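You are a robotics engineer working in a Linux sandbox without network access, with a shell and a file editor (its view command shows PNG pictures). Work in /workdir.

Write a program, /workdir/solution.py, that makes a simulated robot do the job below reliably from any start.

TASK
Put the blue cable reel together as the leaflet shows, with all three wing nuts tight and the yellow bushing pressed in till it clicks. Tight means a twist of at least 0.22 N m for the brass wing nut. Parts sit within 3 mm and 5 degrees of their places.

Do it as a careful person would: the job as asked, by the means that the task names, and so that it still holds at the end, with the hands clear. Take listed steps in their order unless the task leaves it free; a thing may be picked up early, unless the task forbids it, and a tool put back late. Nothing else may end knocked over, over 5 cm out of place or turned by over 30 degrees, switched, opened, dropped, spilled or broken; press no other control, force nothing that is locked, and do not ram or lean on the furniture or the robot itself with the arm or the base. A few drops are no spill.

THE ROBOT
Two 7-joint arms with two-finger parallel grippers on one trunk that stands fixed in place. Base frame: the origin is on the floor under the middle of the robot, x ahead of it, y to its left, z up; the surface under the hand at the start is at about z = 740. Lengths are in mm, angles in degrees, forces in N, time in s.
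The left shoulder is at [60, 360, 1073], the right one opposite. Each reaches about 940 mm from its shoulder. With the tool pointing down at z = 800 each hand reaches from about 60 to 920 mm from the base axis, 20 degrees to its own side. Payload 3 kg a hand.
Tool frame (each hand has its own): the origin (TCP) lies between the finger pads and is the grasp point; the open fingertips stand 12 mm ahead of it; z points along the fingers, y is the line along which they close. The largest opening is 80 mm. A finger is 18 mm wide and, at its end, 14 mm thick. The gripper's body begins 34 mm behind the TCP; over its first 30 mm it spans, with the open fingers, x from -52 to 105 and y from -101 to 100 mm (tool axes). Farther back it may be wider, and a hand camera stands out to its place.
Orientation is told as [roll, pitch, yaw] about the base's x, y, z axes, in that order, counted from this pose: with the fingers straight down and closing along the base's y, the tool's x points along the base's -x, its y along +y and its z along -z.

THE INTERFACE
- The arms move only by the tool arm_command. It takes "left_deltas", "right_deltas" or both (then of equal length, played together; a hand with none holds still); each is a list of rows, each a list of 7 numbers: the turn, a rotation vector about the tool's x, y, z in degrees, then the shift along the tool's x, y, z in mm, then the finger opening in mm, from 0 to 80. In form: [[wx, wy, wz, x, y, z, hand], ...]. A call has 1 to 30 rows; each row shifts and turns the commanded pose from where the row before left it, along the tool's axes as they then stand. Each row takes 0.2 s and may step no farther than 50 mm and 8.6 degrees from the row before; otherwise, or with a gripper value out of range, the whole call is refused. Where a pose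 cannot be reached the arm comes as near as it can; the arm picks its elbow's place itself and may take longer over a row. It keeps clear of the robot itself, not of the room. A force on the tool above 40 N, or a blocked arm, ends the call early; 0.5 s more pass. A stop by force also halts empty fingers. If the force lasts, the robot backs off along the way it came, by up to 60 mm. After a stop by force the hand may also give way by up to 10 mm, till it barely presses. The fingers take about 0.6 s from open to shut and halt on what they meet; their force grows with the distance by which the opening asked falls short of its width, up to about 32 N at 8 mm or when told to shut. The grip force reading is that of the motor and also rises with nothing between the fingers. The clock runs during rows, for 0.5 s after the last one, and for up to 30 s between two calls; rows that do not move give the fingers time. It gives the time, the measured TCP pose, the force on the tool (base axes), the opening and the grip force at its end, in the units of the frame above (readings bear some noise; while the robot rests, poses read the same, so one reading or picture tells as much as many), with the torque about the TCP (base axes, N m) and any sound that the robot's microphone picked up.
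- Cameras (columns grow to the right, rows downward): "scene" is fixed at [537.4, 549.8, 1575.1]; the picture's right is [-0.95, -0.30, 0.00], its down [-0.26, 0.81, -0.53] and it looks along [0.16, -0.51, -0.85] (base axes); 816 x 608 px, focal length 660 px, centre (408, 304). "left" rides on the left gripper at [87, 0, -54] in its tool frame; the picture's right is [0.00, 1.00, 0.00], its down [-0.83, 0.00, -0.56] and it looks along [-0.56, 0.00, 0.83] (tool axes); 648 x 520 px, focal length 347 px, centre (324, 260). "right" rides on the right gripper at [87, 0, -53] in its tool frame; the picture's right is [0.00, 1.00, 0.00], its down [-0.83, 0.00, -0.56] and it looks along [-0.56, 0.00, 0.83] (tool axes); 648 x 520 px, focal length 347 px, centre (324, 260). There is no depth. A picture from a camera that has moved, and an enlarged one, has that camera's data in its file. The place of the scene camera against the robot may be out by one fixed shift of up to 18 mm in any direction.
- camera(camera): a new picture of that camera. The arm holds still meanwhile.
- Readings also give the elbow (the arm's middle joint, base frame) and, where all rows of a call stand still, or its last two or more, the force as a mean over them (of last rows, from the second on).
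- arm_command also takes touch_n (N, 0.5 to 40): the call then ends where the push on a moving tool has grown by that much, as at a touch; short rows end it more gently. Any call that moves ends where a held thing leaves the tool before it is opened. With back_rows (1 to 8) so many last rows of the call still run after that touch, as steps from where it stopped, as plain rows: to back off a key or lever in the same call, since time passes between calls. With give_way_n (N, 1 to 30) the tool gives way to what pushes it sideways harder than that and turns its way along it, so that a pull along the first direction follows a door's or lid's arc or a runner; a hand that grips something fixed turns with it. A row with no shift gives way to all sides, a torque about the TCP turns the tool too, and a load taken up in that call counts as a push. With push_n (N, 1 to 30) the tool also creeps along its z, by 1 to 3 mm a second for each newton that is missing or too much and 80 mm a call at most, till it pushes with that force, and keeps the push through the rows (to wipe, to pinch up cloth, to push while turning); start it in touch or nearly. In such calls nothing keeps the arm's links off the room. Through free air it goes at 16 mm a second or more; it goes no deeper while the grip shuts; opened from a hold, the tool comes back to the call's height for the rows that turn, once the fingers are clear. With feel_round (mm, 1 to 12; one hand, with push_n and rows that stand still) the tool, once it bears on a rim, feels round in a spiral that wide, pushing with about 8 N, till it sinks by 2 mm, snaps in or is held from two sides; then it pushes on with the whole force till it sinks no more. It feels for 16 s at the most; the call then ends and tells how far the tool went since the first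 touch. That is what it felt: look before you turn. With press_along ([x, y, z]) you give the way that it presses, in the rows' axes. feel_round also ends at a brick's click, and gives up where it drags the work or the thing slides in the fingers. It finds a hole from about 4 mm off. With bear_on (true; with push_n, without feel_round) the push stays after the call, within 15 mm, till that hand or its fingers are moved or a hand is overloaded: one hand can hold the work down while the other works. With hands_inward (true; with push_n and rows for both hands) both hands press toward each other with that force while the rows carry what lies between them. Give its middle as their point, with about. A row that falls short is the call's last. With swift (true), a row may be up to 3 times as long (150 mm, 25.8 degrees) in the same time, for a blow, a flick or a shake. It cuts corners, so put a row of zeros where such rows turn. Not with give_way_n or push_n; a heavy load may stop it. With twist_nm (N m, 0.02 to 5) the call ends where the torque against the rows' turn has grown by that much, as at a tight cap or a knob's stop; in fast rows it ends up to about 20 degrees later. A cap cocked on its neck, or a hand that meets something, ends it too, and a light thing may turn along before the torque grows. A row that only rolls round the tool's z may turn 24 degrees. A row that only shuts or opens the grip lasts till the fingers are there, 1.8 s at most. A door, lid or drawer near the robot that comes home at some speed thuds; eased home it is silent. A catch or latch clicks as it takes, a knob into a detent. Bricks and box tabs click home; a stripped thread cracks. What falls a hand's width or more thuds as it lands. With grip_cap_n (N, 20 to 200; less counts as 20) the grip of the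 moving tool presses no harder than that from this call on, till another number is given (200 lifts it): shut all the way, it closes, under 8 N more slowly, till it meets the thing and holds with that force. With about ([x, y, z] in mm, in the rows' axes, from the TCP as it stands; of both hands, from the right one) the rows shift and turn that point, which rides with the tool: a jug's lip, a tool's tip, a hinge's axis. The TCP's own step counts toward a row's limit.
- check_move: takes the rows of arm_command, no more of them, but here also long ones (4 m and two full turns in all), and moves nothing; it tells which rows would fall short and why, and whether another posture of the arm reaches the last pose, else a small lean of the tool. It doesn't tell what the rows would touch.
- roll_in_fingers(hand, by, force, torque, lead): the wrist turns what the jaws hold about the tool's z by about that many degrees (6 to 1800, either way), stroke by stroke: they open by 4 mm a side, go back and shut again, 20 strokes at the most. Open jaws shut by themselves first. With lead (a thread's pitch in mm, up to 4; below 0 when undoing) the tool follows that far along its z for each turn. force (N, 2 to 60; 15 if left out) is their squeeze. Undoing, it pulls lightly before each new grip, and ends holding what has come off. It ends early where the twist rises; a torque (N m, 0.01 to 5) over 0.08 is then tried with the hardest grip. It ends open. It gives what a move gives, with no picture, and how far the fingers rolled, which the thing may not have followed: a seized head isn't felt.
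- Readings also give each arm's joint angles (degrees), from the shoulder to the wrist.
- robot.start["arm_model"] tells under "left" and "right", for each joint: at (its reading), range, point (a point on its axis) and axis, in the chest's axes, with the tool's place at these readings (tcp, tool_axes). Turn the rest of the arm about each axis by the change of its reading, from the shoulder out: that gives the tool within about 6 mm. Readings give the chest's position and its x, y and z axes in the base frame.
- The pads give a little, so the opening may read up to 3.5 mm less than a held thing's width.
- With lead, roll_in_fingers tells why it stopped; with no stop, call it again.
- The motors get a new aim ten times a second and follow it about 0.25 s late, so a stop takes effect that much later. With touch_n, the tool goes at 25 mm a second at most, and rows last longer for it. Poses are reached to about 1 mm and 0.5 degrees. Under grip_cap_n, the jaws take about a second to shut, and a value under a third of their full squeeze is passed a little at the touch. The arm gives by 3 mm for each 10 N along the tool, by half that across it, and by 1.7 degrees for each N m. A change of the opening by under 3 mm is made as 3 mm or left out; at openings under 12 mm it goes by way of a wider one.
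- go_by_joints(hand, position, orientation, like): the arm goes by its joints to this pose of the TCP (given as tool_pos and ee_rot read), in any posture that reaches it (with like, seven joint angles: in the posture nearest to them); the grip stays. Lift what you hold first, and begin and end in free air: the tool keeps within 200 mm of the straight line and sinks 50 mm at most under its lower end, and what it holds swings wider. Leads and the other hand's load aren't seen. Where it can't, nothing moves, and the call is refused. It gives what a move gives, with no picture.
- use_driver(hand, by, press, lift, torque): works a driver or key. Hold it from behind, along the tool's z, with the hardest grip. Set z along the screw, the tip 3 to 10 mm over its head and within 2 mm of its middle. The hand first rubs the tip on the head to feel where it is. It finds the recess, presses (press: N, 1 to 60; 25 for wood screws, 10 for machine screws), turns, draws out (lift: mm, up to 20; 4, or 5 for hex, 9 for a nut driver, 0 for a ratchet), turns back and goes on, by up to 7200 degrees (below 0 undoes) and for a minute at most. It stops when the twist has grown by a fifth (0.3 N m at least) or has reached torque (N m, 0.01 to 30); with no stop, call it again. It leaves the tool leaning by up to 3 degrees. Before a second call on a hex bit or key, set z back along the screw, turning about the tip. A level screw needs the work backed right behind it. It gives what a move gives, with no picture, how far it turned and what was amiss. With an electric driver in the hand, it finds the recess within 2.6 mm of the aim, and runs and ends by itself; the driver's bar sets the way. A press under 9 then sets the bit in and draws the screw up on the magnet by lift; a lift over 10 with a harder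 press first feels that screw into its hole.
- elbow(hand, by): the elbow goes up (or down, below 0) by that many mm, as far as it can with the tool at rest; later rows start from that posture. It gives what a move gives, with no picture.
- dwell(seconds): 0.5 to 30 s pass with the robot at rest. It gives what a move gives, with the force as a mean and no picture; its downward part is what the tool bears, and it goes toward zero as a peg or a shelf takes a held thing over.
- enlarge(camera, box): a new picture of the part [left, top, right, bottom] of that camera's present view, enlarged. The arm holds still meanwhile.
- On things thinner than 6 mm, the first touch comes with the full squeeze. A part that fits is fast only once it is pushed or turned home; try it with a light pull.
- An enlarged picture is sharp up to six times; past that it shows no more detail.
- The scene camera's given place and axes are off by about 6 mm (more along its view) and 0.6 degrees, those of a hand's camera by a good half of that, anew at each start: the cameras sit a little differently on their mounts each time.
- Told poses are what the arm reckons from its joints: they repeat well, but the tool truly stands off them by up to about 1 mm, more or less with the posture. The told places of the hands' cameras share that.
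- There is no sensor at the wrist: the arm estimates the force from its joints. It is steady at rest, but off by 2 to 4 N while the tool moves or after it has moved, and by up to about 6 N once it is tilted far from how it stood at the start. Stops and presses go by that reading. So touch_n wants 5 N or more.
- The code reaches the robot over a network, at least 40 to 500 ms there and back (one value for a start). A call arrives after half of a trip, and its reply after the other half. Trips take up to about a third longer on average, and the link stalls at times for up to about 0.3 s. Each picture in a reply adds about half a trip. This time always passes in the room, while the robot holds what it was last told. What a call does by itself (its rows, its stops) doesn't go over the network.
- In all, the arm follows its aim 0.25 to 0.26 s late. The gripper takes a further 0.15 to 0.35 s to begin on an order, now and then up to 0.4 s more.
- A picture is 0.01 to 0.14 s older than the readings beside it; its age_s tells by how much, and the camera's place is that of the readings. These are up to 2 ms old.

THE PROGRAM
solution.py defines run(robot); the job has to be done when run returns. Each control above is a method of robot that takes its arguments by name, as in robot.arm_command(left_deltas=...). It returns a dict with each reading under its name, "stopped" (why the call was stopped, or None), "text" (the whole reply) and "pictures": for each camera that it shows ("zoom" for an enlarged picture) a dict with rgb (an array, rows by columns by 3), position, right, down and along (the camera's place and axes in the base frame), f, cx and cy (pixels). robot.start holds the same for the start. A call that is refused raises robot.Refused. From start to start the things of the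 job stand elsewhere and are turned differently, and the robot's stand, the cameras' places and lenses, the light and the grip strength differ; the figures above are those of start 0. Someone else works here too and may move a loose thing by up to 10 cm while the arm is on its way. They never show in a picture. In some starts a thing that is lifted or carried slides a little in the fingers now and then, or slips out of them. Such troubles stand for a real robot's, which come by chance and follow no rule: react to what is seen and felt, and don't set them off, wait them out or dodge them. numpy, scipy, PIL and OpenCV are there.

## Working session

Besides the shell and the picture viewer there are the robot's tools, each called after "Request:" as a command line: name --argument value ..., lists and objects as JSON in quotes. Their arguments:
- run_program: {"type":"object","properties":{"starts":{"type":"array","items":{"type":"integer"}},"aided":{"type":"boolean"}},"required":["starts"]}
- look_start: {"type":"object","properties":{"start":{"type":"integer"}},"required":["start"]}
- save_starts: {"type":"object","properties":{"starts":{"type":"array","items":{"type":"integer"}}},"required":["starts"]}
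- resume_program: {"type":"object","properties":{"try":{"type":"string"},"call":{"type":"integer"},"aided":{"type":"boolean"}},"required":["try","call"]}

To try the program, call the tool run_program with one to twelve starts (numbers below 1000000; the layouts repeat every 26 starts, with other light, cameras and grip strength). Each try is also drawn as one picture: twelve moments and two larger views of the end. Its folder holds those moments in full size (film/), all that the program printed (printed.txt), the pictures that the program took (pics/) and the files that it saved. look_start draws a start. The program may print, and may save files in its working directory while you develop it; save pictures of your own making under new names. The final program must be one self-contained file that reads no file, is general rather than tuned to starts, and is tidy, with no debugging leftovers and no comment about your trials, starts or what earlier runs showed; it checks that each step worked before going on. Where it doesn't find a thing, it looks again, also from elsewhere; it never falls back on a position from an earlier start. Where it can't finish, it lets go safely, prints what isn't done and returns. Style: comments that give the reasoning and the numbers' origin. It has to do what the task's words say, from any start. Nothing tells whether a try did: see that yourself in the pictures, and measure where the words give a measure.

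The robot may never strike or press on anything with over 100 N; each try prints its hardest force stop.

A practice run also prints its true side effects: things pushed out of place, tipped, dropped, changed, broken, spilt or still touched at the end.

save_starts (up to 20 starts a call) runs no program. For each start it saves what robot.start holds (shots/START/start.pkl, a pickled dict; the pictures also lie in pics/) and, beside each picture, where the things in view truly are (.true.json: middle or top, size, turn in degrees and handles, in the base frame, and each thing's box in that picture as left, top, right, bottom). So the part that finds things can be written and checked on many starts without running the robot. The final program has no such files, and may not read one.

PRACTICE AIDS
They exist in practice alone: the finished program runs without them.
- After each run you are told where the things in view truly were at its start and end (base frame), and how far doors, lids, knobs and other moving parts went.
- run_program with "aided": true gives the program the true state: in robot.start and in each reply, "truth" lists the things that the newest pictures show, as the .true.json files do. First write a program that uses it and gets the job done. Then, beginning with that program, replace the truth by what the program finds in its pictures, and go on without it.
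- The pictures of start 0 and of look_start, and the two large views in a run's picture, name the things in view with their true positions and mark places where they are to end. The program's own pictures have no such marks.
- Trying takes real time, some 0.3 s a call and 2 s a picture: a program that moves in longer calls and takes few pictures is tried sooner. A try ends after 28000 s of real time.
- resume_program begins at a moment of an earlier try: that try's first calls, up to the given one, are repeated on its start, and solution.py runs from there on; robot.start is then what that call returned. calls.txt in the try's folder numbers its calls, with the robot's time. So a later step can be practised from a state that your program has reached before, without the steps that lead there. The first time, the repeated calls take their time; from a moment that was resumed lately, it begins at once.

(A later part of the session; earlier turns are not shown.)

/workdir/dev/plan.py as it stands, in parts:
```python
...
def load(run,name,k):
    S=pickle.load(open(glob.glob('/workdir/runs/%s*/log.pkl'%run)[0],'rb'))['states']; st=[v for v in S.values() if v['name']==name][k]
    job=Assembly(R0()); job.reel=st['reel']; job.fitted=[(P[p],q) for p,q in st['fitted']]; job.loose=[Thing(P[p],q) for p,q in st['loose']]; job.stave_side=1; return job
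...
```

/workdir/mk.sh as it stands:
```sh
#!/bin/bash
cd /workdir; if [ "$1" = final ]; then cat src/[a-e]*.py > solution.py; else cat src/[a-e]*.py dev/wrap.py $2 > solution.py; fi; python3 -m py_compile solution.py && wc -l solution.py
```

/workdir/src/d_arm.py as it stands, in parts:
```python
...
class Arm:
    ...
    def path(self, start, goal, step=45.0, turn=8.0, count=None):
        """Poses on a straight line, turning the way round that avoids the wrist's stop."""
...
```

View /workdir/runs/065_start187/film.png

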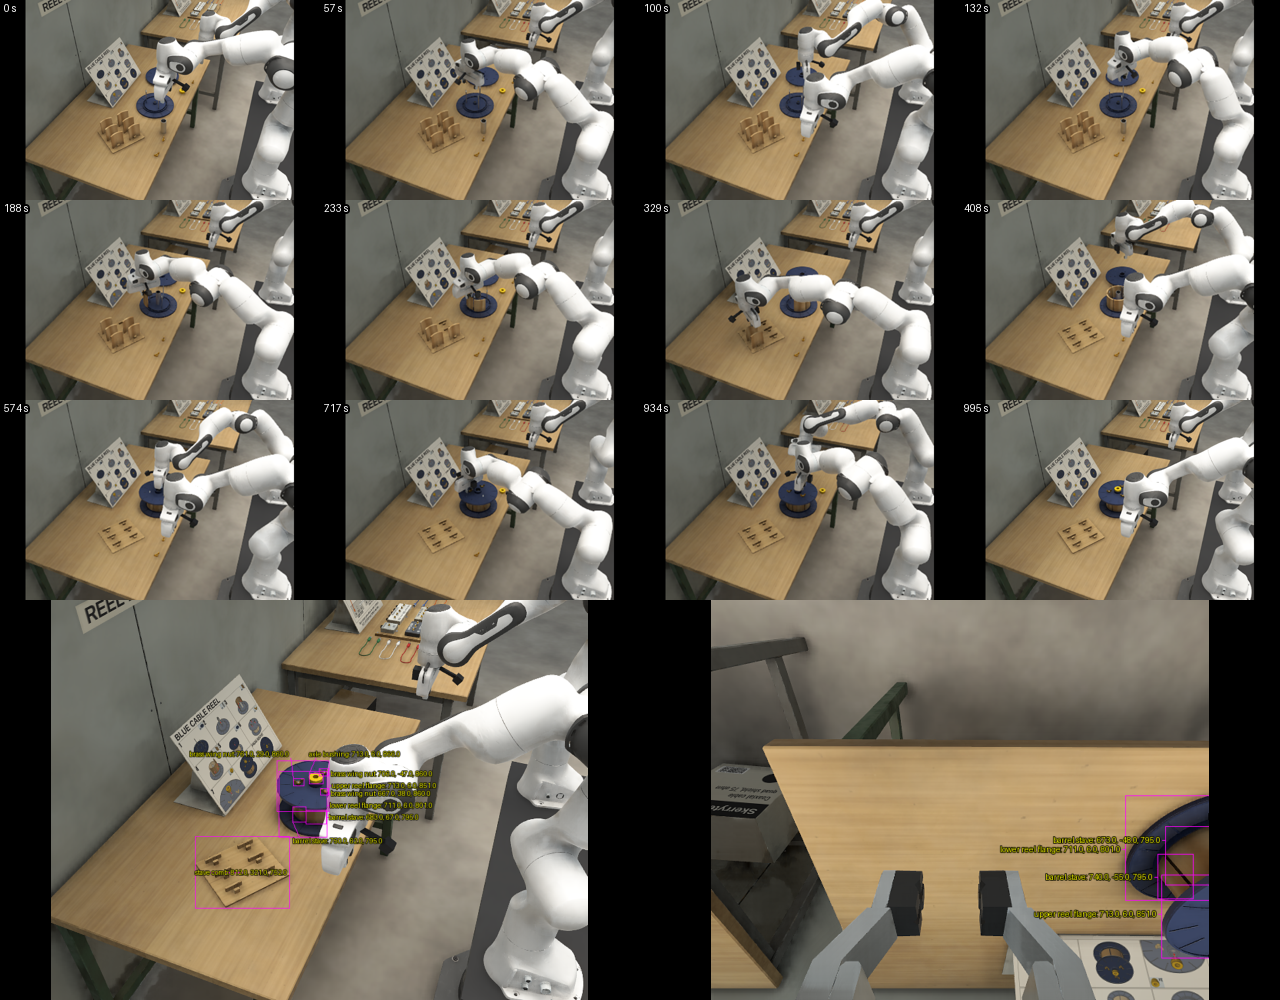

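Request:
run_program --starts '[13,14,15,16,17,18,19,20,21,22,23,24]'

```text
start 13: the program ran to its end; ended at 1082 s after 474 calls; force stops 0; side effects: none; picture: runs/066_start13/film.png
truly, at the start (base frame, mm): lower reel flange middle [786.0, 13.0, 801.0], turned -90.0 degrees; barrel stave middle [748.0, 396.0, 795.0], turned -113.0 degrees; barrel stave middle [805.0, 371.0, 795.0], turned -113.0 degrees; barrel stave middle [863.0, 346.0, 795.0], turned -113.0 degrees; barrel stave middle [707.0, 300.0, 795.0], turned -113.0 degrees; barrel stave middle [765.0, 275.0, 795.0], turned -113.0 degrees; barrel stave middle [823.0, 251.0, 795.0], turned -113.0 degrees; axle tube middle [621.0, 187.0, 785.0], turned -115.0 degrees; upper reel flange middle [817.0, -322.0, 755.0], turned -73.0 degrees; axle bushing middle [612.0, -125.0, 751.0], turned -88.0 degrees; brass wing nut middle [560.0, 275.0, 749.0], turned -87.0 degrees; brass wing nut middle [602.0, 287.0, 749.0], turned -74.0 degrees; brass wing nut middle [601.0, -258.0, 749.0], turned -110.0 degrees; stave comb middle [786.0, 323.0, 752.0], turned -113.0 degrees
truly, at the end (base frame, mm): lower reel flange middle [674.0, 60.0, 801.0], turned -95.0 degrees; barrel stave middle [607.0, 65.0, 795.0], turned 86.0 degrees; barrel stave middle [703.0, 0.0, 795.0], turned -154.0 degrees; axle tube middle [675.0, 60.0, 802.0], turned -119.0 degrees; upper reel flange middle [675.0, 61.0, 851.0], turned -95.0 degrees; brass wing nut middle [723.0, 83.0, 860.0], turned -146.0 degrees; brass wing nut middle [630.0, 91.0, 860.0], turned -146.0 degrees; brass wing nut middle [670.0, 6.0, 860.0], turned -145.0 degrees; stave comb middle [786.0, 323.0, 752.0], turned -113.0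 degrees
A wing nut is tight at 0.85 N m.
A wing nut is tight at 0.51 N m.
A wing nut is tight at 0.63 N m.
The reel is together.

start 14: the program ran to its end; ended at 1049 s after 473 calls; force stops 0; side effects: none; picture: runs/066_start14/film.png
truly, at the start (base frame, mm): lower reel flange middle [771.0, -39.0, 801.0], turned -87.0 degrees; barrel stave middle [727.0, 346.0, 795.0], turned -72.0 degrees; barrel stave middle [786.0, 366.0, 795.0], turned -72.0 degrees; barrel stave middle [846.0, 386.0, 795.0], turned -72.0 degrees; barrel stave middle [759.0, 247.0, 795.0], turned -72.0 degrees; barrel stave middle [819.0, 267.0, 795.0], turned -72.0 degrees; barrel stave middle [879.0, 287.0, 795.0], turned -72.0 degrees; axle tube middle [613.0, 133.0, 785.0], turned -111.0 degrees; upper reel flange middle [756.0, -355.0, 755.0], turned -98.0 degrees; axle bushing middle [584.0, -96.0, 751.0], turned -63.0 degrees; brass wing nut middle [584.0, 289.0, 749.0], turned -66.0 degrees; brass wing nut middle [649.0, 312.0, 749.0], turned -79.0 degrees; brass wing nut middle [575.0, -204.0, 749.0], turned -64.0 degrees
truly, at the end (base frame, mm): lower reel flange middle [678.0, 69.0, 801.0], turned -94.0 degrees; axle tube middle [677.0, 69.0, 802.0], turned -146.0 degrees; upper reel flange middle [678.0, 68.0, 851.0], turned -94.0 degrees; axle bushing middle [678.0, 68.0, 866.0], turned -37.0 degrees; brass wing nut middle [726.0, 93.0, 860.0], turned -147.0 degrees; brass wing nut middle [633.0, 100.0, 860.0], turned -146.0 degrees; brass wing nut middle [674.0, 15.0, 860.0], turned -140.0 degrees; stave comb middle [804.0, 317.0, 752.0], turned -72.0 degrees
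A wing nut is tight at 0.40 N m.
Trying again: the wing nut is not where it was.
A wing nut is tight at 0.52 N m.
A wing nut is tight at 0.62 N m.
The reel is together.

start 15: the program ran to its end; ended at 996 s after 485 calls; force stops 0; side effects: none; picture: runs/066_start15/film.png
truly, at the start (base frame, mm): lower reel flange middle [739.0, 27.0, 801.0], turned -88.0 degrees; barrel stave middle [697.0, 382.0, 795.0], turned -79.0 degrees; barrel stave middle [759.0, 394.0, 795.0], turned -79.0 degrees; barrel stave middle [821.0, 406.0, 795.0], turned -79.0 degrees; barrel stave middle [717.0, 280.0, 795.0], turned -79.0 degrees; barrel stave middle [779.0, 292.0, 795.0], turned -79.0 degrees; barrel stave middle [841.0, 304.0, 795.0], turned -79.0 degrees; axle tube middle [577.0, 139.0, 785.0], turned -91.0 degrees; upper reel flange middle [783.0, -322.0, 755.0], turned -81.0 degrees; axle bushing middle [593.0, -155.0, 751.0], turned -77.0 degrees; brass wing nut middle [578.0, 295.0, 749.0], turned -115.0 degrees; brass wing nut middle [579.0, 375.0, 749.0], turned -84.0 degrees; brass wing nut middle [596.0, -319.0, 749.0], turned -80.0 degrees
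truly, at the end (base frame, mm): lower reel flange middle [707.0, 20.0, 801.0], turned -94.0 degrees; barrel stave middle [670.0, -36.0, 795.0], turned 147.0 degrees; barrel stave middle [640.0, 24.0, 795.0], turned 87.0 degrees; barrel stave middle [677.0, 80.0, 795.0], turned 27.0 degrees; barrel stave middle [744.0, 76.0, 795.0], turned -33.0 degrees; barrel stave middle [738.0, -40.0, 795.0], turned -153.0 degrees; axle tube middle [708.0, 19.0, 802.0], turned -125.0 degrees; upper reel flange middle [708.0, 20.0, 851.0], turned -95.0 degrees; axle bushing middle [708.0, 20.0, 866.0], turned -51.0 degrees; brass wing nut middle [756.0, 43.0, 860.0], turned -147.0 degrees; brass wing nut middle [662.0, 50.0, 860.0], turned -143.0 degrees; brass wing nut middle [703.0, -34.0, 860.0], turned -148.0 degrees; stave comb middle [770.0, 343.0, 752.0], turned -79.0 degrees
Trying again: the wing nut is not where it was.
A wing nut is tight at 0.42 N m.
A wing nut is tight at 0.41 N m.
A wing nut is tight at 0.63 N m.
The reel is together.

start 16: the program ran to its end; ended at 865 s after 443 calls; force stops 0; side effects: none; picture: runs/066_start16/film.png
truly, at the start (base frame, mm): lower reel flange middle [712.0, 2.0, 801.0], turned -96.0 degrees; barrel stave middle [798.0, 413.0, 795.0], turned -130.0 degrees; barrel stave middle [846.0, 373.0, 795.0], turned -130.0 degrees; barrel stave middle [895.0, 332.0, 795.0], turned -130.0 degrees; barrel stave middle [731.0, 334.0, 795.0], turned -130.0 degrees; barrel stave middle [780.0, 293.0, 795.0], turned -130.0 degrees; barrel stave middle [828.0, 253.0, 795.0], turned -130.0 degrees; axle tube middle [568.0, 195.0, 785.0], turned -81.0 degrees; upper reel flange middle [837.0, -309.0, 755.0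], turned -89.0 degrees; axle bushing middle [657.0, -265.0, 751.0], turned -82.0 degrees; brass wing nut middle [645.0, 173.0, 749.0], turned -77.0 degrees; brass wing nut middle [641.0, 376.0, 749.0], turned -58.0 degrees; brass wing nut middle [655.0, -201.0, 749.0], turned -62.0 degrees
truly, at the end (base frame, mm): lower reel flange middle [717.0, 1.0, 801.0], turned -93.0 degrees; barrel stave middle [686.0, 61.0, 795.0], turned 28.0 degrees; barrel stave middle [650.0, 5.0, 795.0], turned 87.0 degrees; barrel stave middle [681.0, -55.0, 795.0], turned 147.0 degrees; barrel stave middle [748.0, -59.0, 795.0], turned -152.0 degrees; barrel stave middle [754.0, 58.0, 795.0], turned -32.0 degrees; axle tube middle [717.0, 1.0, 802.0], turned -85.0 degrees; upper reel flange middle [718.0, 1.0, 851.0], turned -94.0 degrees; axle bushing middle [718.0, 1.0, 866.0], turned -57.0 degrees; brass wing nut middle [765.0, 26.0, 860.0], turned -147.0 degrees; brass wing nut middle [672.0, 31.0, 860.0], turned -147.0 degrees; brass wing nut middle [714.0, -53.0, 860.0], turned -147.0 degrees; stave comb middle [814.0, 332.0, 752.0], turned -130.0 degrees
A wing nut is tight at 0.58 N m.
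A wing nut is tight at 0.50 N m.
A wing nut is tight at 0.63 N m.
The reel is together.

start 17: the program ran to its end; ended at 1011 s after 519 calls; force stops 0; side effects: none; picture: runs/066_start17/film.png
truly, at the start (base frame, mm): lower reel flange middle [735.0, 6.0, 801.0], turned -106.0 degrees; barrel stave middle [746.0, 353.0, 795.0], turned -66.0 degrees; barrel stave middle [804.0, 379.0, 795.0], turned -66.0 degrees; barrel stave middle [861.0, 404.0, 795.0], turned -66.0 degrees; barrel stave middle [789.0, 258.0, 795.0], turned -66.0 degrees; barrel stave middle [846.0, 284.0, 795.0], turned -66.0 degrees; barrel stave middle [904.0, 309.0, 795.0], turned -66.0 degrees; axle tube middle [651.0, 220.0, 785.0], turned -55.0 degrees; upper reel flange middle [833.0, -321.0, 755.0], turned -83.0 degrees; axle bushing middle [602.0, -199.0, 751.0], turned -113.0 degrees; brass wing nut middle [568.0, 208.0, 749.0], turned -102.0 degrees; brass wing nut middle [660.0, 300.0, 749.0], turned -88.0 degrees; brass wing nut middle [659.0, -209.0, 749.0], turned -79.0 degrees
truly, at the end (base frame, mm): lower reel flange middle [706.0, 16.0, 801.0], turned -95.0 degrees; barrel stave middle [735.0, -44.0, 795.0], turned -154.0 degrees; barrel stave middle [639.0, 21.0, 795.0], turned 86.0 degrees; barrel stave middle [676.0, 77.0, 795.0], turned 26.0 degrees; barrel stave middle [668.0, -39.0, 795.0], turned 146.0 degrees; axle tube middle [706.0, 16.0, 802.0], turned -59.0 degrees; upper reel flange middle [707.0, 16.0, 851.0], turned -95.0 degrees; axle bushing middle [707.0, 16.0, 866.0], turned -89.0 degrees; brass wing nut middle [755.0, 39.0, 860.0], turned -145.0 degrees; brass wing nut middle [661.0, 47.0, 860.0], turned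 -145.0 degrees; brass wing nut middle [701.0, -38.0, 860.0], turned -144.0 degrees; stave comb middle [826.0, 332.0, 752.0], turned -66.0 degrees
A wing nut is tight at 0.67 N m.
A wing nut is tight at 0.51 N m.
A wing nut is tight at 0.62 N m.
The reel is together.

start 18: the program ran to its end; ended at 990 s after 514 calls; force stops 0; side effects: none; picture: runs/066_start18/film.png
truly, at the start (base frame, mm): lower reel flange middle [759.0, -2.0, 801.0], turned -85.0 degrees; barrel stave middle [749.0, 416.0, 795.0], turned -112.0 degrees; barrel stave middle [808.0, 392.0, 795.0], turned -112.0 degrees; barrel stave middle [866.0, 368.0, 795.0], turned -112.0 degrees; barrel stave middle [710.0, 320.0, 795.0], turned -112.0 degrees; barrel stave middle [768.0, 296.0, 795.0], turned -112.0 degrees; barrel stave middle [827.0, 272.0, 795.0], turned -112.0 degrees; axle tube middle [657.0, 168.0, 785.0], turned -118.0 degrees; upper reel flange middle [756.0, -350.0, 755.0], turned -96.0 degrees; axle bushing middle [572.0, -206.0, 751.0], turned -85.0 degrees; brass wing nut middle [574.0, 239.0, 749.0], turned -121.0 degrees; brass wing nut middle [631.0, 318.0, 749.0], turned -61.0 degrees; brass wing nut middle [588.0, -299.0, 749.0], turned -116.0 degrees
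truly, at the end (base frame, mm): lower reel flange middle [709.0, 0.0, 801.0], turned -96.0 degrees; barrel stave middle [682.0, 61.0, 795.0], turned 25.0 degrees; barrel stave middle [642.0, 7.0, 795.0], turned 84.0 degrees; barrel stave middle [670.0, -54.0, 795.0], turned 144.0 degrees; barrel stave middle [737.0, -62.0, 795.0], turned -156.0 degrees; barrel stave middle [749.0, 55.0, 795.0], turned -36.0 degrees; axle tube middle [710.0, 0.0, 802.0], turned -154.0 degrees; upper reel flange middle [710.0, 0.0, 851.0], turned -96.0 degrees; axle bushing middle [710.0, 0.0, 866.0], turned -63.0 degrees; brass wing nut middle [759.0, 21.0, 860.0], turned -146.0 degrees; brass wing nut middle [666.0, 32.0, 860.0], turned -147.0 degrees; brass wing nut middle [703.0, -54.0, 860.0], turned 172.0 degrees; stave comb middle [789.0, 344.0, 752.0], turned -112.0 degrees
Trying again: the wing nut has slipped out of the fingers.
A wing nut is tight at 1.00 N m.
A wing nut is tight at 0.91 N m.
Trying again: the wing nut has slipped out of the fingers.
A wing nut is tight at 0.59 N m.
The reel is together.

start 19: the program ran to its end; ended at 991 s after 484 calls; force stops 0; side effects: none; picture: runs/066_start19/film.png
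truly, at the start (base frame, mm): lower reel flange middle [779.0, 6.0, 801.0], turned -77.0 degrees; barrel stave middle [735.0, 365.0, 795.0], turned -60.0 degrees; barrel stave middle [789.0, 397.0, 795.0], turned -60.0 degrees; barrel stave middle [844.0, 428.0, 795.0], turned -60.0 degrees; barrel stave middle [787.0, 275.0, 795.0], turned -60.0 degrees; barrel stave middle [842.0, 307.0, 795.0], turned -60.0 degrees; barrel stave middle [896.0, 338.0, 795.0], turned -60.0 degrees; axle tube middle [591.0, 161.0, 785.0], turned -67.0 degrees; upper reel flange middle [818.0, -302.0, 755.0], turned -88.0 degrees; axle bushing middle [585.0, -187.0, 751.0], turned -102.0 degrees; brass wing nut middle [572.0, 268.0, 749.0], turned -89.0 degrees; brass wing nut middle [613.0, 319.0, 749.0], turned -68.0 degrees; brass wing nut middle [572.0, -268.0, 749.0], turned -58.0 degrees; stave comb middle [817.0, 352.0, 752.0], turned -60.0 degrees
truly, at the end (base frame, mm): lower reel flange middle [707.0, -2.0, 801.0], turned -95.0 degrees; barrel stave middle [736.0, -63.0, 795.0], turned -154.0 degrees; barrel stave middle [679.0, 59.0, 795.0], turned 26.0 degrees; barrel stave middle [669.0, -57.0, 795.0], turned 145.0 degrees; axle tube middle [708.0, -2.0, 802.0], turned -103.0 degrees; upper reel flange middle [708.0, -1.0, 851.0], turned -95.0 degrees; axle bushing middle [708.0, -1.0, 866.0], turned -72.0 degrees; brass wing nut middle [756.0, 21.0, 860.0], turned -147.0 degrees; brass wing nut middle [663.0, 29.0, 860.0], turned -169.0 degrees; brass wing nut middle [702.0, -56.0, 860.0], turned -145.0 degrees; stave comb middle [817.0, 352.0, 752.0], turned -60.0 degrees
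A wing nut is tight at 0.83 N m.
A wing nut is tight at 0.58 N m.
A wing nut is tight at 0.71 N m.
The reel is together.

start 20: the program ran to its end; ended at 1032 s after 515 calls; force stops 0; side effects: none; picture: runs/066_start20/film.png
truly, at the start (base frame, mm): lower reel flange middle [790.0, -27.0, 801.0], turned -97.0 degrees; barrel stave middle [751.0, 285.0, 795.0], turned -61.0 degrees; barrel stave middle [806.0, 315.0, 795.0], turned -61.0 degrees; barrel stave middle [861.0, 346.0, 795.0], turned -61.0 degrees; barrel stave middle [801.0, 194.0, 795.0], turned -61.0 degrees; barrel stave middle [856.0, 224.0, 795.0], turned -61.0 degrees; barrel stave middle [911.0, 255.0, 795.0], turned -61.0 degrees; axle tube middle [640.0, 201.0, 785.0], turned -55.0 degrees; upper reel flange middle [784.0, -325.0, 755.0], turned -90.0 degrees; axle bushing middle [573.0, -179.0, 751.0], turned -102.0 degrees; brass wing nut middle [561.0, 297.0, 749.0], turned -96.0 degrees; brass wing nut middle [635.0, 397.0, 749.0], turned -55.0 degrees; brass wing nut middle [597.0, -244.0, 749.0], turned -72.0 degrees
truly, at the end (base frame, mm): lower reel flange middle [713.0, -2.0, 801.0], turned -95.0 degrees; barrel stave middle [742.0, -63.0, 795.0], turned -154.0 degrees; barrel stave middle [646.0, 3.0, 795.0], turned 86.0 degrees; barrel stave middle [684.0, 58.0, 795.0], turned 26.0 degrees; barrel stave middle [751.0, 54.0, 795.0], turned -34.0 degrees; barrel stave middle [675.0, -58.0, 795.0], turned 146.0 degrees; axle tube middle [713.0, -2.0, 802.0], turned -58.0 degrees; upper reel flange middle [714.0, -2.0, 851.0], turned -95.0 degrees; axle bushing middle [714.0, -2.0, 866.0], turned -72.0 degrees; brass wing nut middle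 [762.0, 21.0, 860.0], turned -171.0 degrees; brass wing nut middle [668.0, 28.0, 860.0], turned -144.0 degrees; brass wing nut middle [708.0, -56.0, 860.0], turned -162.0 degrees
A wing nut is tight at 0.63 N m.
A wing nut is tight at 0.70 N m.
A wing nut is tight at 0.79 N m.
Trying again: the bushing is not where it was.
The reel is together.

start 21: the program ran to its end; ended at 1316 s after 644 calls; force stops 0; side effects: none; picture: runs/066_start21/film.png
truly, at the start (base frame, mm): lower reel flange middle [782.0, 28.0, 801.0], turned -93.0 degrees; barrel stave middle [757.0, 402.0, 795.0], turned -119.0 degrees; barrel stave middle [812.0, 372.0, 795.0], turned -119.0 degrees; barrel stave middle [867.0, 341.0, 795.0], turned -119.0 degrees; barrel stave middle [707.0, 311.0, 795.0], turned -119.0 degrees; barrel stave middle [762.0, 281.0, 795.0], turned -119.0 degrees; barrel stave middle [817.0, 250.0, 795.0], turned -119.0 degrees; axle tube middle [607.0, 154.0, 785.0], turned -98.0 degrees; upper reel flange middle [790.0, -326.0, 755.0], turned -99.0 degrees; axle bushing middle [604.0, -96.0, 751.0], turned -119.0 degrees; brass wing nut middle [594.0, 289.0, 749.0], turned -98.0 degrees; brass wing nut middle [628.0, 346.0, 749.0], turned -97.0 degrees; brass wing nut middle [612.0, -242.0, 749.0], turned -120.0 degrees
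truly, at the end (base frame, mm): lower reel flange middle [669.0, 71.0, 801.0], turned -150.0 degrees; axle tube middle [669.0, 71.0, 802.0], turned -156.0 degrees; upper reel flange middle [669.0, 72.0, 851.0], turned -30.0 degrees; axle bushing middle [669.0, 72.0, 866.0], turned -76.0 degrees; brass wing nut middle [622.0, 44.0, 860.0], turned -147.0 degrees; brass wing nut middle [669.0, 125.0, 860.0], turned -147.0 degrees; brass wing nut middle [716.0, 44.0, 860.0], turned -141.0 degrees; stave comb middle [788.0, 326.0, 752.0], turned -119.0 degrees
A wing nut is tight at 0.62 N m.
Trying again: the wing nut is not where it was.
A wing nut is tight at 0.57 N m.
A wing nut is tight at 0.44 N m.
The reel is together.

start 22: the program ran to its end; ended at 913 s after 463 calls; force stops 0; side effects: none; picture: runs/066_start22/film.png
truly, at the start (base frame, mm): lower reel flange middle [792.0, 23.0, 801.0], turned -102.0 degrees; barrel stave middle [728.0, 355.0, 795.0], turned -76.0 degrees; barrel stave middle [790.0, 370.0, 795.0], turned -76.0 degrees; barrel stave middle [851.0, 385.0, 795.0], turned -76.0 degrees; barrel stave middle [754.0, 254.0, 795.0], turned -76.0 degrees; barrel stave middle [815.0, 269.0, 795.0], turned -76.0 degrees; barrel stave middle [876.0, 285.0, 795.0], turned -76.0 degrees; axle tube middle [604.0, 105.0, 785.0], turned -92.0 degrees; upper reel flange middle [833.0, -331.0, 755.0], turned -89.0 degrees; axle bushing middle [657.0, -241.0, 751.0], turned -99.0 degrees; brass wing nut middle [651.0, 225.0, 749.0], turned -58.0 degrees; brass wing nut middle [655.0, 401.0, 749.0], turned -96.0 degrees; brass wing nut middle [683.0, -311.0, 749.0], turned -106.0 degrees; stave comb middle [803.0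, 320.0, 752.0], turned -76.0 degrees
truly, at the end (base frame, mm): lower reel flange middle [712.0, -6.0, 801.0], turned -94.0 degrees; barrel stave middle [675.0, -63.0, 795.0], turned 147.0 degrees; barrel stave middle [645.0, -3.0, 795.0], turned 87.0 degrees; barrel stave middle [682.0, 54.0, 795.0], turned 27.0 degrees; barrel stave middle [749.0, 50.0, 795.0], turned -33.0 degrees; barrel stave middle [742.0, -67.0, 795.0], turned -153.0 degrees; axle tube middle [712.0, -7.0, 802.0], turned -97.0 degrees; upper reel flange middle [713.0, -7.0, 851.0], turned -95.0 degrees; axle bushing middle [713.0, -7.0, 866.0], turned -73.0 degrees; brass wing nut middle [760.0, 17.0, 860.0], turned -147.0 degrees; brass wing nut middle [667.0, 24.0, 860.0], turned -146.0 degrees; brass wing nut middle [708.0, -60.0, 860.0], turned -135.0 degrees; stave comb middle [803.0, 320.0, 752.0], turned -76.0 degrees
A wing nut is tight at 0.60 N m.
A wing nut is tight at 0.52 N m.
A wing nut is tight at 0.76 N m.
The reel is together.

start 23: the program ran to its end; ended at 906 s after 464 calls; force stops 0; side effects: none; picture: runs/066_start23/film.png
truly, at the start (base frame, mm): lower reel flange middle [763.0, -26.0, 801.0], turned -89.0 degrees; barrel stave middle [783.0, 380.0, 795.0], turned -125.0 degrees; barrel stave middle [835.0, 344.0, 795.0], turned -125.0 degrees; barrel stave middle [887.0, 308.0, 795.0], turned -125.0 degrees; barrel stave middle [724.0, 294.0, 795.0], turned -125.0 degrees; barrel stave middle [776.0, 258.0, 795.0], turned -125.0 degrees; barrel stave middle [828.0, 222.0, 795.0], turned -125.0 degrees; axle tube middle [609.0, 103.0, 785.0], turned -88.0 degrees; upper reel flange middle [793.0, -301.0, 755.0], turned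 -98.0 degrees; axle bushing middle [608.0, -191.0, 751.0], turned -75.0 degrees; brass wing nut middle [585.0, 308.0, 749.0], turned -100.0 degrees; brass wing nut middle [619.0, 396.0, 749.0], turned -120.0 degrees; brass wing nut middle [569.0, -288.0, 749.0], turned -74.0 degrees; stave comb middle [806.0, 300.0, 752.0], turned -125.0 degrees
truly, at the end (base frame, mm): lower reel flange middle [698.0, -7.0, 801.0], turned -94.0 degrees; barrel stave middle [661.0, -63.0, 795.0], turned 147.0 degrees; barrel stave middle [728.0, -68.0, 795.0], turned -153.0 degrees; barrel stave middle [735.0, 49.0, 795.0], turned -33.0 degrees; axle tube middle [698.0, -7.0, 802.0], turned -123.0 degrees; upper reel flange middle [699.0, -8.0, 851.0], turned -94.0 degrees; brass wing nut middle [747.0, 16.0, 860.0], turned -147.0 degrees; brass wing nut middle [653.0, 23.0, 860.0], turned -148.0 degrees; brass wing nut middle [694.0, -61.0, 860.0], turned -146.0 degrees; stave comb middle [806.0, 300.0, 752.0], turned -125.0 degrees
A wing nut is tight at 0.61 N m.
A wing nut is tight at 0.64 N m.
A wing nut is tight at 0.58 N m.
The reel is together.

start 24: the program ran to its end; ended at 1083 s after 563 calls; force stops 0; side effects: none; picture: runs/066_start24/film.png
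truly, at the start (base frame, mm): lower reel flange middle [714.0, -5.0, 801.0], turned -82.0 degrees; barrel stave middle [732.0, 376.0, 795.0], turned -72.0 degrees; barrel stave middle [792.0, 395.0, 795.0], turned -72.0 degrees; barrel stave middle [852.0, 415.0, 795.0], turned -72.0 degrees; barrel stave middle [764.0, 277.0, 795.0], turned -72.0 degrees; barrel stave middle [824.0, 296.0, 795.0], turned -72.0 degrees; barrel stave middle [884.0, 315.0, 795.0], turned -72.0 degrees; axle tube middle [624.0, 221.0, 785.0], turned -93.0 degrees; upper reel flange middle [791.0, -353.0, 755.0], turned -96.0 degrees; axle bushing middle [596.0, -209.0, 751.0], turned -77.0 degrees; brass wing nut middle [659.0, 304.0, 749.0], turned -111.0 degrees; brass wing nut middle [585.0, 294.0, 749.0], turned -115.0 degrees; brass wing nut middle [702.0, -180.0, 749.0], turned -89.0 degrees
truly, at the end (base frame, mm): lower reel flange middle [669.0, 62.0, 801.0], turned -95.0 degrees; axle tube middle [669.0, 61.0, 802.0], turned -129.0 degrees; upper reel flange middle [670.0, 62.0, 851.0], turned -95.0 degrees; axle bushing middle [670.0, 62.0, 866.0], turned -53.0 degrees; brass wing nut middle [625.0, 93.0, 860.0], turned -145.0 degrees; brass wing nut middle [718.0, 85.0, 860.0], turned -140.0 degrees; brass wing nut middle [664.0, 8.0, 860.0], turned -158.0 degrees; stave comb middle [809.0, 346.0, 752.0], turned -72.0 degrees
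Trying again: the stave has slipped out of the fingers.
Trying again: the stave has slipped out of the fingers.
A wing nut is tight at 0.69 N m.
A wing nut is tight at 0.51 N m.
A wing nut is tight at 0.62 N m.
The reel is together.
```

```bash
cd /workdir; python3 - <<'E'
import glob,os,cv2,numpy as np
from PIL import Image
ims=[]
for s in range(13,25):
    fs=sorted((f for f in glob.glob(f'runs/066_start{s}/pics/*.png') if 'scene' not in f),key=lambda f:int(os.path.basename(f).split('_')[0]))
    im=np.array(Image.open(fs[-1]).convert('RGB'))[40:440,104:544]
    im=cv2.resize(im,(385,350),interpolation=cv2.INTER_AREA).copy(); cv2.putText(im,str(s),(4,20),0,0.7,(255,0,255),2); ims.append(im)
Image.fromarray(np.vstack([np.hstack(ims[i:i+4]) for i in (0,4,8)])).save('pics/ends.png')
E
```

```text
(no output)
```

View /workdir/pics/ends.png

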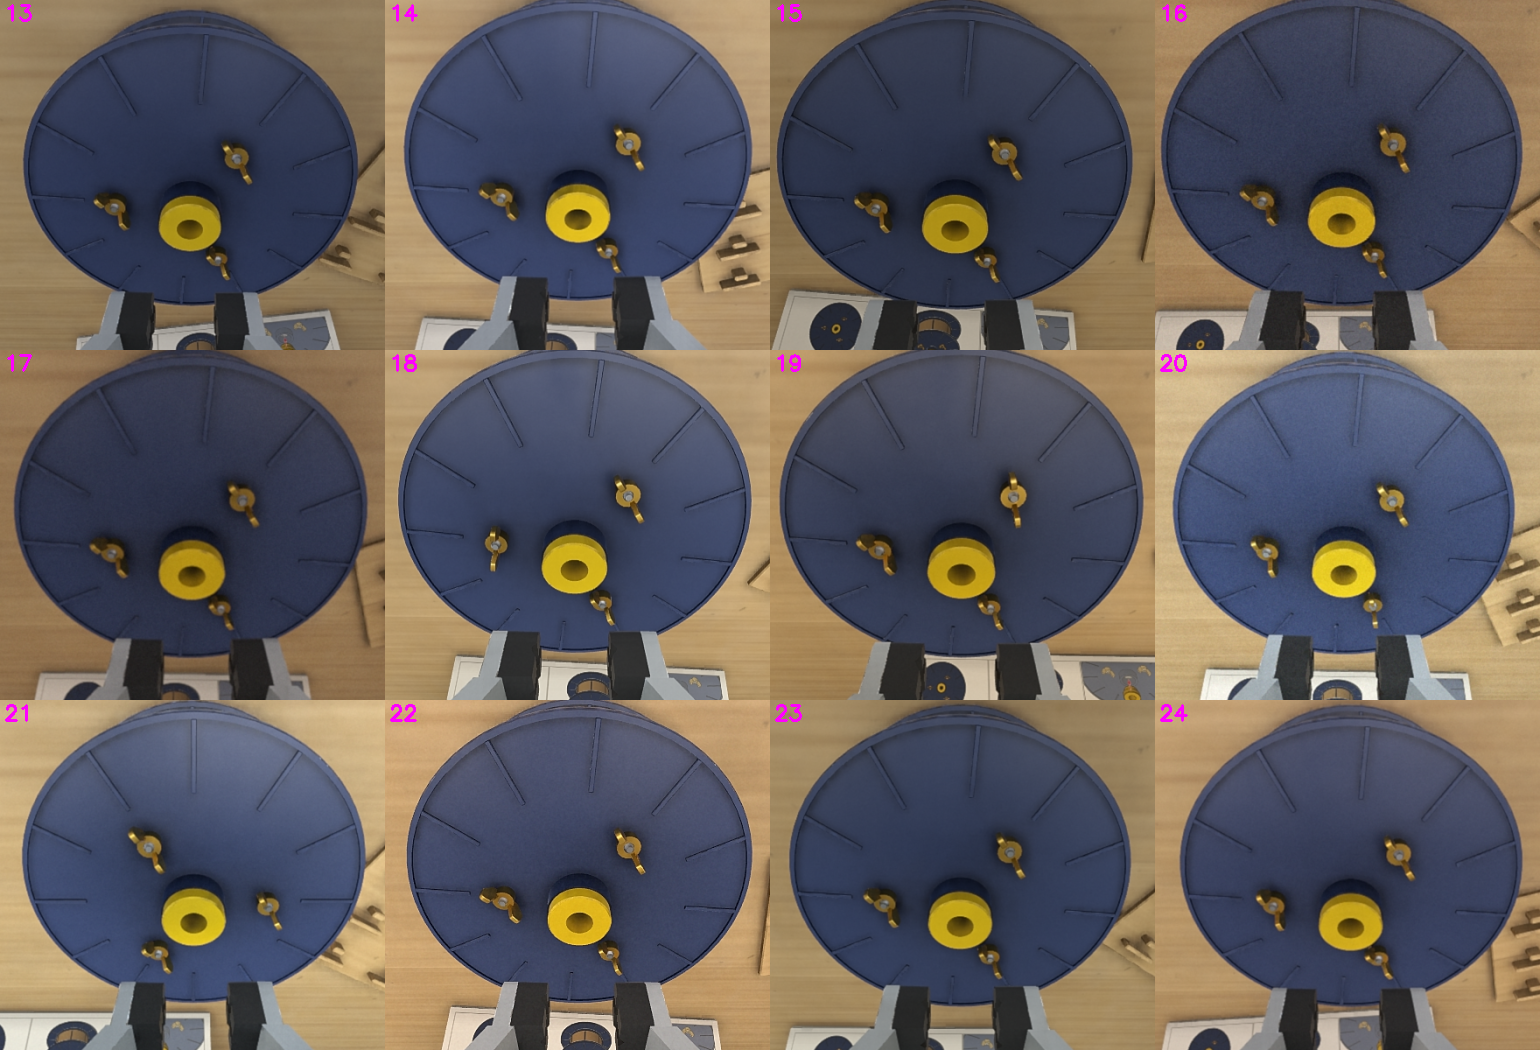

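```bash
cd /workdir; python3 - <<'E'
import glob,os,cv2,json,numpy as np
from PIL import Image
ims=[]
for s in range(13,25):
    d=f'runs/066_start{s}'
    fs=sorted((f for f in glob.glob(d+'/pics/*.png') if 'scene' not in f),key=lambda f:int(os.path.basename(f).split('_')[0]))
    # last picture from above the reel in which the barrel is still open
    best=None
    for f in fs:
        j=json.load(open(f[:-4]+'.json')); p=j['position']
        if p[2]>1020 and p[2]<1040 and abs(p[1])<110 and 540<p[0]<640 and abs(j['right'][1])>0.99:
            im=np.array(Image.open(f).convert('RGB')).astype(float)
            c=im[150:330,230:420]; brown=((c[...,0]-c[...,2])>15).mean()
            if brown>0.1 : best=(f,brown) if not best or True else best
            elif best and brown<0.01 and int(os.path.basename(f).split('_')[0])>180: break
    im=np.array(Image.open(best[0]).convert('RGB'))[40:440,104:544]
    im=cv2.resize(im,(385,350),interpolation=cv2.INTER_AREA).copy(); cv2.putText(im,'%d: %s'%(s,os.path.basename(best[0])[:3]),(4,20),0,0.7,(255,0,255),2); ims.append(im)
Image.fromarray(np.vstack([np.hstack(ims[i:i+4]) for i in (0,4,8)])).save('pics/barrels.png')
E
ls pics | head -40
```

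```text
barrels.png
ends.png
lay.png
m2.png
m3.png
```

View /workdir/pics/barrels.png

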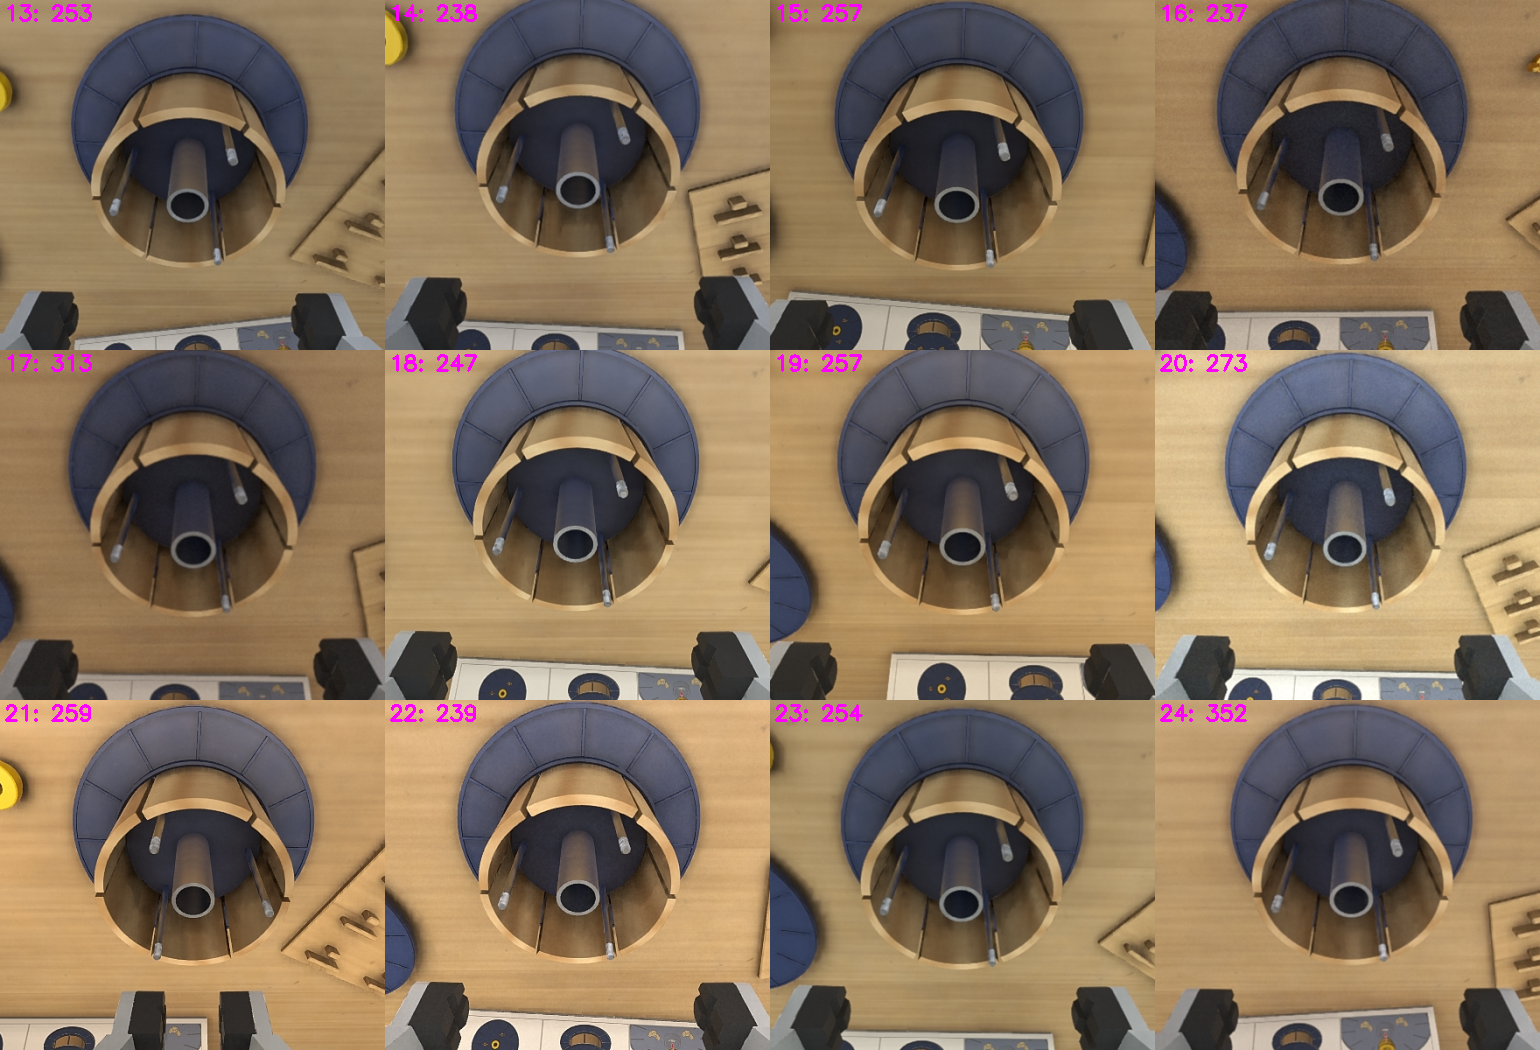

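```bash
cd /workdir; cp solution.py old/solution_066.py; echo "TRUTH=0" > /tmp/x0.py; ./mk.sh dev /tmp/x0.py
```

```text
2256 solution.py
```

Request:
run_program --starts '[21,14,15,17,20]' --aided true

```text
start 21: the program ran to its end; ended at 1138 s after 558 calls; force stops 0; side effects: none; picture: runs/067_start21/film.png
truly, at the start (base frame, mm): lower reel flange middle [782.0, 28.0, 801.0], turned -93.0 degrees; barrel stave middle [757.0, 402.0, 795.0], turned -119.0 degrees; barrel stave middle [812.0, 372.0, 795.0], turned -119.0 degrees; barrel stave middle [867.0, 341.0, 795.0], turned -119.0 degrees; barrel stave middle [707.0, 311.0, 795.0], turned -119.0 degrees; barrel stave middle [762.0, 281.0, 795.0], turned -119.0 degrees; barrel stave middle [817.0, 250.0, 795.0], turned -119.0 degrees; axle tube middle [607.0, 154.0, 785.0], turned -98.0 degrees; upper reel flange middle [790.0, -326.0, 755.0], turned -99.0 degrees; axle bushing middle [604.0, -96.0, 751.0], turned -119.0 degrees; brass wing nut middle [594.0, 289.0, 749.0], turned -98.0 degrees; brass wing nut middle [628.0, 346.0, 749.0], turned -97.0 degrees; brass wing nut middle [612.0, -242.0, 749.0], turned -120.0 degrees
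truly, at the end (base frame, mm): lower reel flange middle [668.0, 73.0, 801.0], turned -90.0 degrees; barrel stave middle [635.0, 131.0, 795.0], turned 30.0 degrees; axle tube middle [669.0, 73.0, 802.0], turned -97.0 degrees; upper reel flange middle [669.0, 72.0, 851.0], turned -90.0 degrees; axle bushing middle [669.0, 72.0, 866.0], turned -103.0 degrees; brass wing nut middle [622.0, 100.0, 860.0], turned -144.0 degrees; brass wing nut middle [715.0, 100.0, 860.0], turned -146.0 degrees; brass wing nut middle [668.0, 19.0, 860.0], turned 173.0 degrees; stave comb middle [788.0, 326.0, 752.0], turned -119.0 degrees
stuck 247 fit_nut no way to grip the wing nut
Trying again: no way to grip the wing nut.
A wing nut is tight at 1.15 N m.
A wing nut is tight at 0.65 N m.
A wing nut is tight at 0.52 N m.
The reel is together.

start 14: the program ran to its end; ended at 1009 s after 466 calls; force stops 0; side effects: none; picture: runs/067_start14/film.png
truly, at the start (base frame, mm): lower reel flange middle [771.0, -39.0, 801.0], turned -87.0 degrees; barrel stave middle [727.0, 346.0, 795.0], turned -72.0 degrees; barrel stave middle [786.0, 366.0, 795.0], turned -72.0 degrees; barrel stave middle [846.0, 386.0, 795.0], turned -72.0 degrees; barrel stave middle [759.0, 247.0, 795.0], turned -72.0 degrees; barrel stave middle [819.0, 267.0, 795.0], turned -72.0 degrees; barrel stave middle [879.0, 287.0, 795.0], turned -72.0 degrees; axle tube middle [613.0, 133.0, 785.0], turned -111.0 degrees; upper reel flange middle [756.0, -355.0, 755.0], turned -98.0 degrees; axle bushing middle [584.0, -96.0, 751.0], turned -63.0 degrees; brass wing nut middle [584.0, 289.0, 749.0], turned -66.0 degrees; brass wing nut middle [649.0, 312.0, 749.0], turned -79.0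 degrees; brass wing nut middle [575.0, -204.0, 749.0], turned -64.0 degrees
truly, at the end (base frame, mm): lower reel flange middle [669.0, 72.0, 801.0], turned -94.0 degrees; axle tube middle [669.0, 72.0, 802.0], turned -146.0 degrees; upper reel flange middle [669.0, 72.0, 851.0], turned -95.0 degrees; axle bushing middle [669.0, 72.0, 866.0], turned -36.0 degrees; brass wing nut middle [718.0, 96.0, 860.0], turned -134.0 degrees; brass wing nut middle [625.0, 103.0, 860.0], turned -146.0 degrees; brass wing nut middle [665.0, 19.0, 860.0], turned -143.0 degrees; stave comb middle [804.0, 317.0, 752.0], turned -71.0 degrees
A wing nut is tight at 0.85 N m.
A wing nut is tight at 0.52 N m.
A wing nut is tight at 0.69 N m.
The reel is together.

start 15: the program ran to its end; ended at 976 s after 464 calls; force stops 0; side effects: none; picture: runs/067_start15/film.png
truly, at the start (base frame, mm): lower reel flange middle [739.0, 27.0, 801.0], turned -88.0 degrees; barrel stave middle [697.0, 382.0, 795.0], turned -79.0 degrees; barrel stave middle [759.0, 394.0, 795.0], turned -79.0 degrees; barrel stave middle [821.0, 406.0, 795.0], turned -79.0 degrees; barrel stave middle [717.0, 280.0, 795.0], turned -79.0 degrees; barrel stave middle [779.0, 292.0, 795.0], turned -79.0 degrees; barrel stave middle [841.0, 304.0, 795.0], turned -79.0 degrees; axle tube middle [577.0, 139.0, 785.0], turned -91.0 degrees; upper reel flange middle [783.0, -322.0, 755.0], turned -81.0 degrees; axle bushing middle [593.0, -155.0, 751.0], turned -77.0 degrees; brass wing nut middle [578.0, 295.0, 749.0], turned -115.0 degrees; brass wing nut middle [579.0, 375.0, 749.0], turned -84.0 degrees; brass wing nut middle [596.0, -319.0, 749.0], turned -80.0 degrees
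truly, at the end (base frame, mm): lower reel flange middle [708.0, 20.0, 801.0], turned -95.0 degrees; barrel stave middle [669.0, -36.0, 795.0], turned 146.0 degrees; barrel stave middle [641.0, 25.0, 795.0], turned 86.0 degrees; barrel stave middle [679.0, 80.0, 795.0], turned 26.0 degrees; barrel stave middle [746.0, 75.0, 795.0], turned -34.0 degrees; barrel stave middle [737.0, -41.0, 795.0], turned -154.0 degrees; axle tube middle [708.0, 20.0, 802.0], turned -126.0 degrees; upper reel flange middle [708.0, 20.0, 851.0], turned -96.0 degrees; axle bushing middle [708.0, 20.0, 866.0], turned -52.0 degrees; brass wing nut middle [756.0, 43.0, 860.0], turned -137.0 degrees; brass wing nut middle [663.0, 50.0, 860.0], turned -146.0 degrees; brass wing nut middle [703.0, -34.0, 860.0], turned -167.0 degrees; stave comb middle [770.0, 343.0, 752.0], turned -79.0 degrees
A wing nut is tight at 0.65 N m.
A wing nut is tight at 0.32 N m.
A wing nut is tight at 0.47 N m.
The reel is together.

start 17: the program ran to its end; ended at 944 s after 494 calls; force stops 0; side effects: none; picture: runs/067_start17/film.png
truly, at the start (base frame, mm): lower reel flange middle [735.0, 6.0, 801.0], turned -106.0 degrees; barrel stave middle [746.0, 353.0, 795.0], turned -66.0 degrees; barrel stave middle [804.0, 379.0, 795.0], turned -66.0 degrees; barrel stave middle [861.0, 404.0, 795.0], turned -66.0 degrees; barrel stave middle [789.0, 258.0, 795.0], turned -66.0 degrees; barrel stave middle [846.0, 284.0, 795.0], turned -66.0 degrees; barrel stave middle [904.0, 309.0, 795.0], turned -66.0 degrees; axle tube middle [651.0, 220.0, 785.0], turned -55.0 degrees; upper reel flange middle [833.0, -321.0, 755.0], turned -83.0 degrees; axle bushing middle [602.0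, -199.0, 751.0], turned -113.0 degrees; brass wing nut middle [568.0, 208.0, 749.0], turned -102.0 degrees; brass wing nut middle [660.0, 300.0, 749.0], turned -88.0 degrees; brass wing nut middle [659.0, -209.0, 749.0], turned -79.0 degrees
truly, at the end (base frame, mm): lower reel flange middle [704.0, 17.0, 801.0], turned -94.0 degrees; barrel stave middle [735.0, -43.0, 795.0], turned -152.0 degrees; barrel stave middle [637.0, 20.0, 795.0], turned 87.0 degrees; barrel stave middle [673.0, 77.0, 795.0], turned 28.0 degrees; barrel stave middle [667.0, -39.0, 795.0], turned 147.0 degrees; axle tube middle [704.0, 16.0, 802.0], turned -58.0 degrees; upper reel flange middle [705.0, 17.0, 851.0], turned -93.0 degrees; axle bushing middle [705.0, 17.0, 866.0], turned -87.0 degrees; brass wing nut middle [752.0, 41.0, 860.0], turned -145.0 degrees; brass wing nut middle [659.0, 47.0, 860.0], turned -145.0 degrees; brass wing nut middle [701.0, -37.0, 860.0], turned -145.0 degrees; stave comb middle [826.0, 332.0, 752.0], turned -66.0 degrees
A wing nut is tight at 0.69 N m.
A wing nut is tight at 0.59 N m.
A wing nut is tight at 0.67 N m.
The reel is together.

start 20: the program ran to its end; ended at 943 s after 483 calls; force stops 0; side effects: none; picture: runs/067_start20/film.png
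truly, at the start (base frame, mm): lower reel flange middle [790.0, -27.0, 801.0], turned -97.0 degrees; barrel stave middle [751.0, 285.0, 795.0], turned -61.0 degrees; barrel stave middle [806.0, 315.0, 795.0], turned -61.0 degrees; barrel stave middle [861.0, 346.0, 795.0], turned -61.0 degrees; barrel stave middle [801.0, 194.0, 795.0], turned -61.0 degrees; barrel stave middle [856.0, 224.0, 795.0], turned -61.0 degrees; barrel stave middle [911.0, 255.0, 795.0], turned -61.0 degrees; axle tube middle [640.0, 201.0, 785.0], turned -55.0 degrees; upper reel flange middle [784.0, -325.0, 755.0], turned -90.0 degrees; axle bushing middle [573.0, -179.0, 751.0], turned -102.0 degrees; brass wing nut middle [561.0, 297.0, 749.0], turned -96.0 degrees; brass wing nut middle [635.0, 397.0, 749.0], turned -55.0 degrees; brass wing nut middle [597.0, -244.0, 749.0], turned -72.0 degrees
truly, at the end (base frame, mm): lower reel flange middle [706.0, -5.0, 801.0], turned -94.0 degrees; barrel stave middle [736.0, -66.0, 795.0], turned -153.0 degrees; barrel stave middle [639.0, -1.0, 795.0], turned 87.0 degrees; barrel stave middle [676.0, 55.0, 795.0], turned 27.0 degrees; barrel stave middle [743.0, 51.0, 795.0], turned -33.0 degrees; barrel stave middle [668.0, -60.0, 795.0], turned 145.0 degrees; axle tube middle [706.0, -6.0, 802.0], turned -58.0 degrees; upper reel flange middle [707.0, -5.0, 851.0], turned -95.0 degrees; axle bushing middle [707.0, -5.0, 866.0], turned -71.0 degrees; brass wing nut middle [755.0, 18.0, 860.0], turned -146.0 degrees; brass wing nut middle [661.0, 25.0, 860.0], turned -146.0 degrees; brass wing nut middle [702.0, -59.0, 860.0], turned -146.0 degrees
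A wing nut is tight at 0.51 N m.
A wing nut is tight at 0.45 N m.
A wing nut is tight at 0.58 N m.
The reel is together.
```

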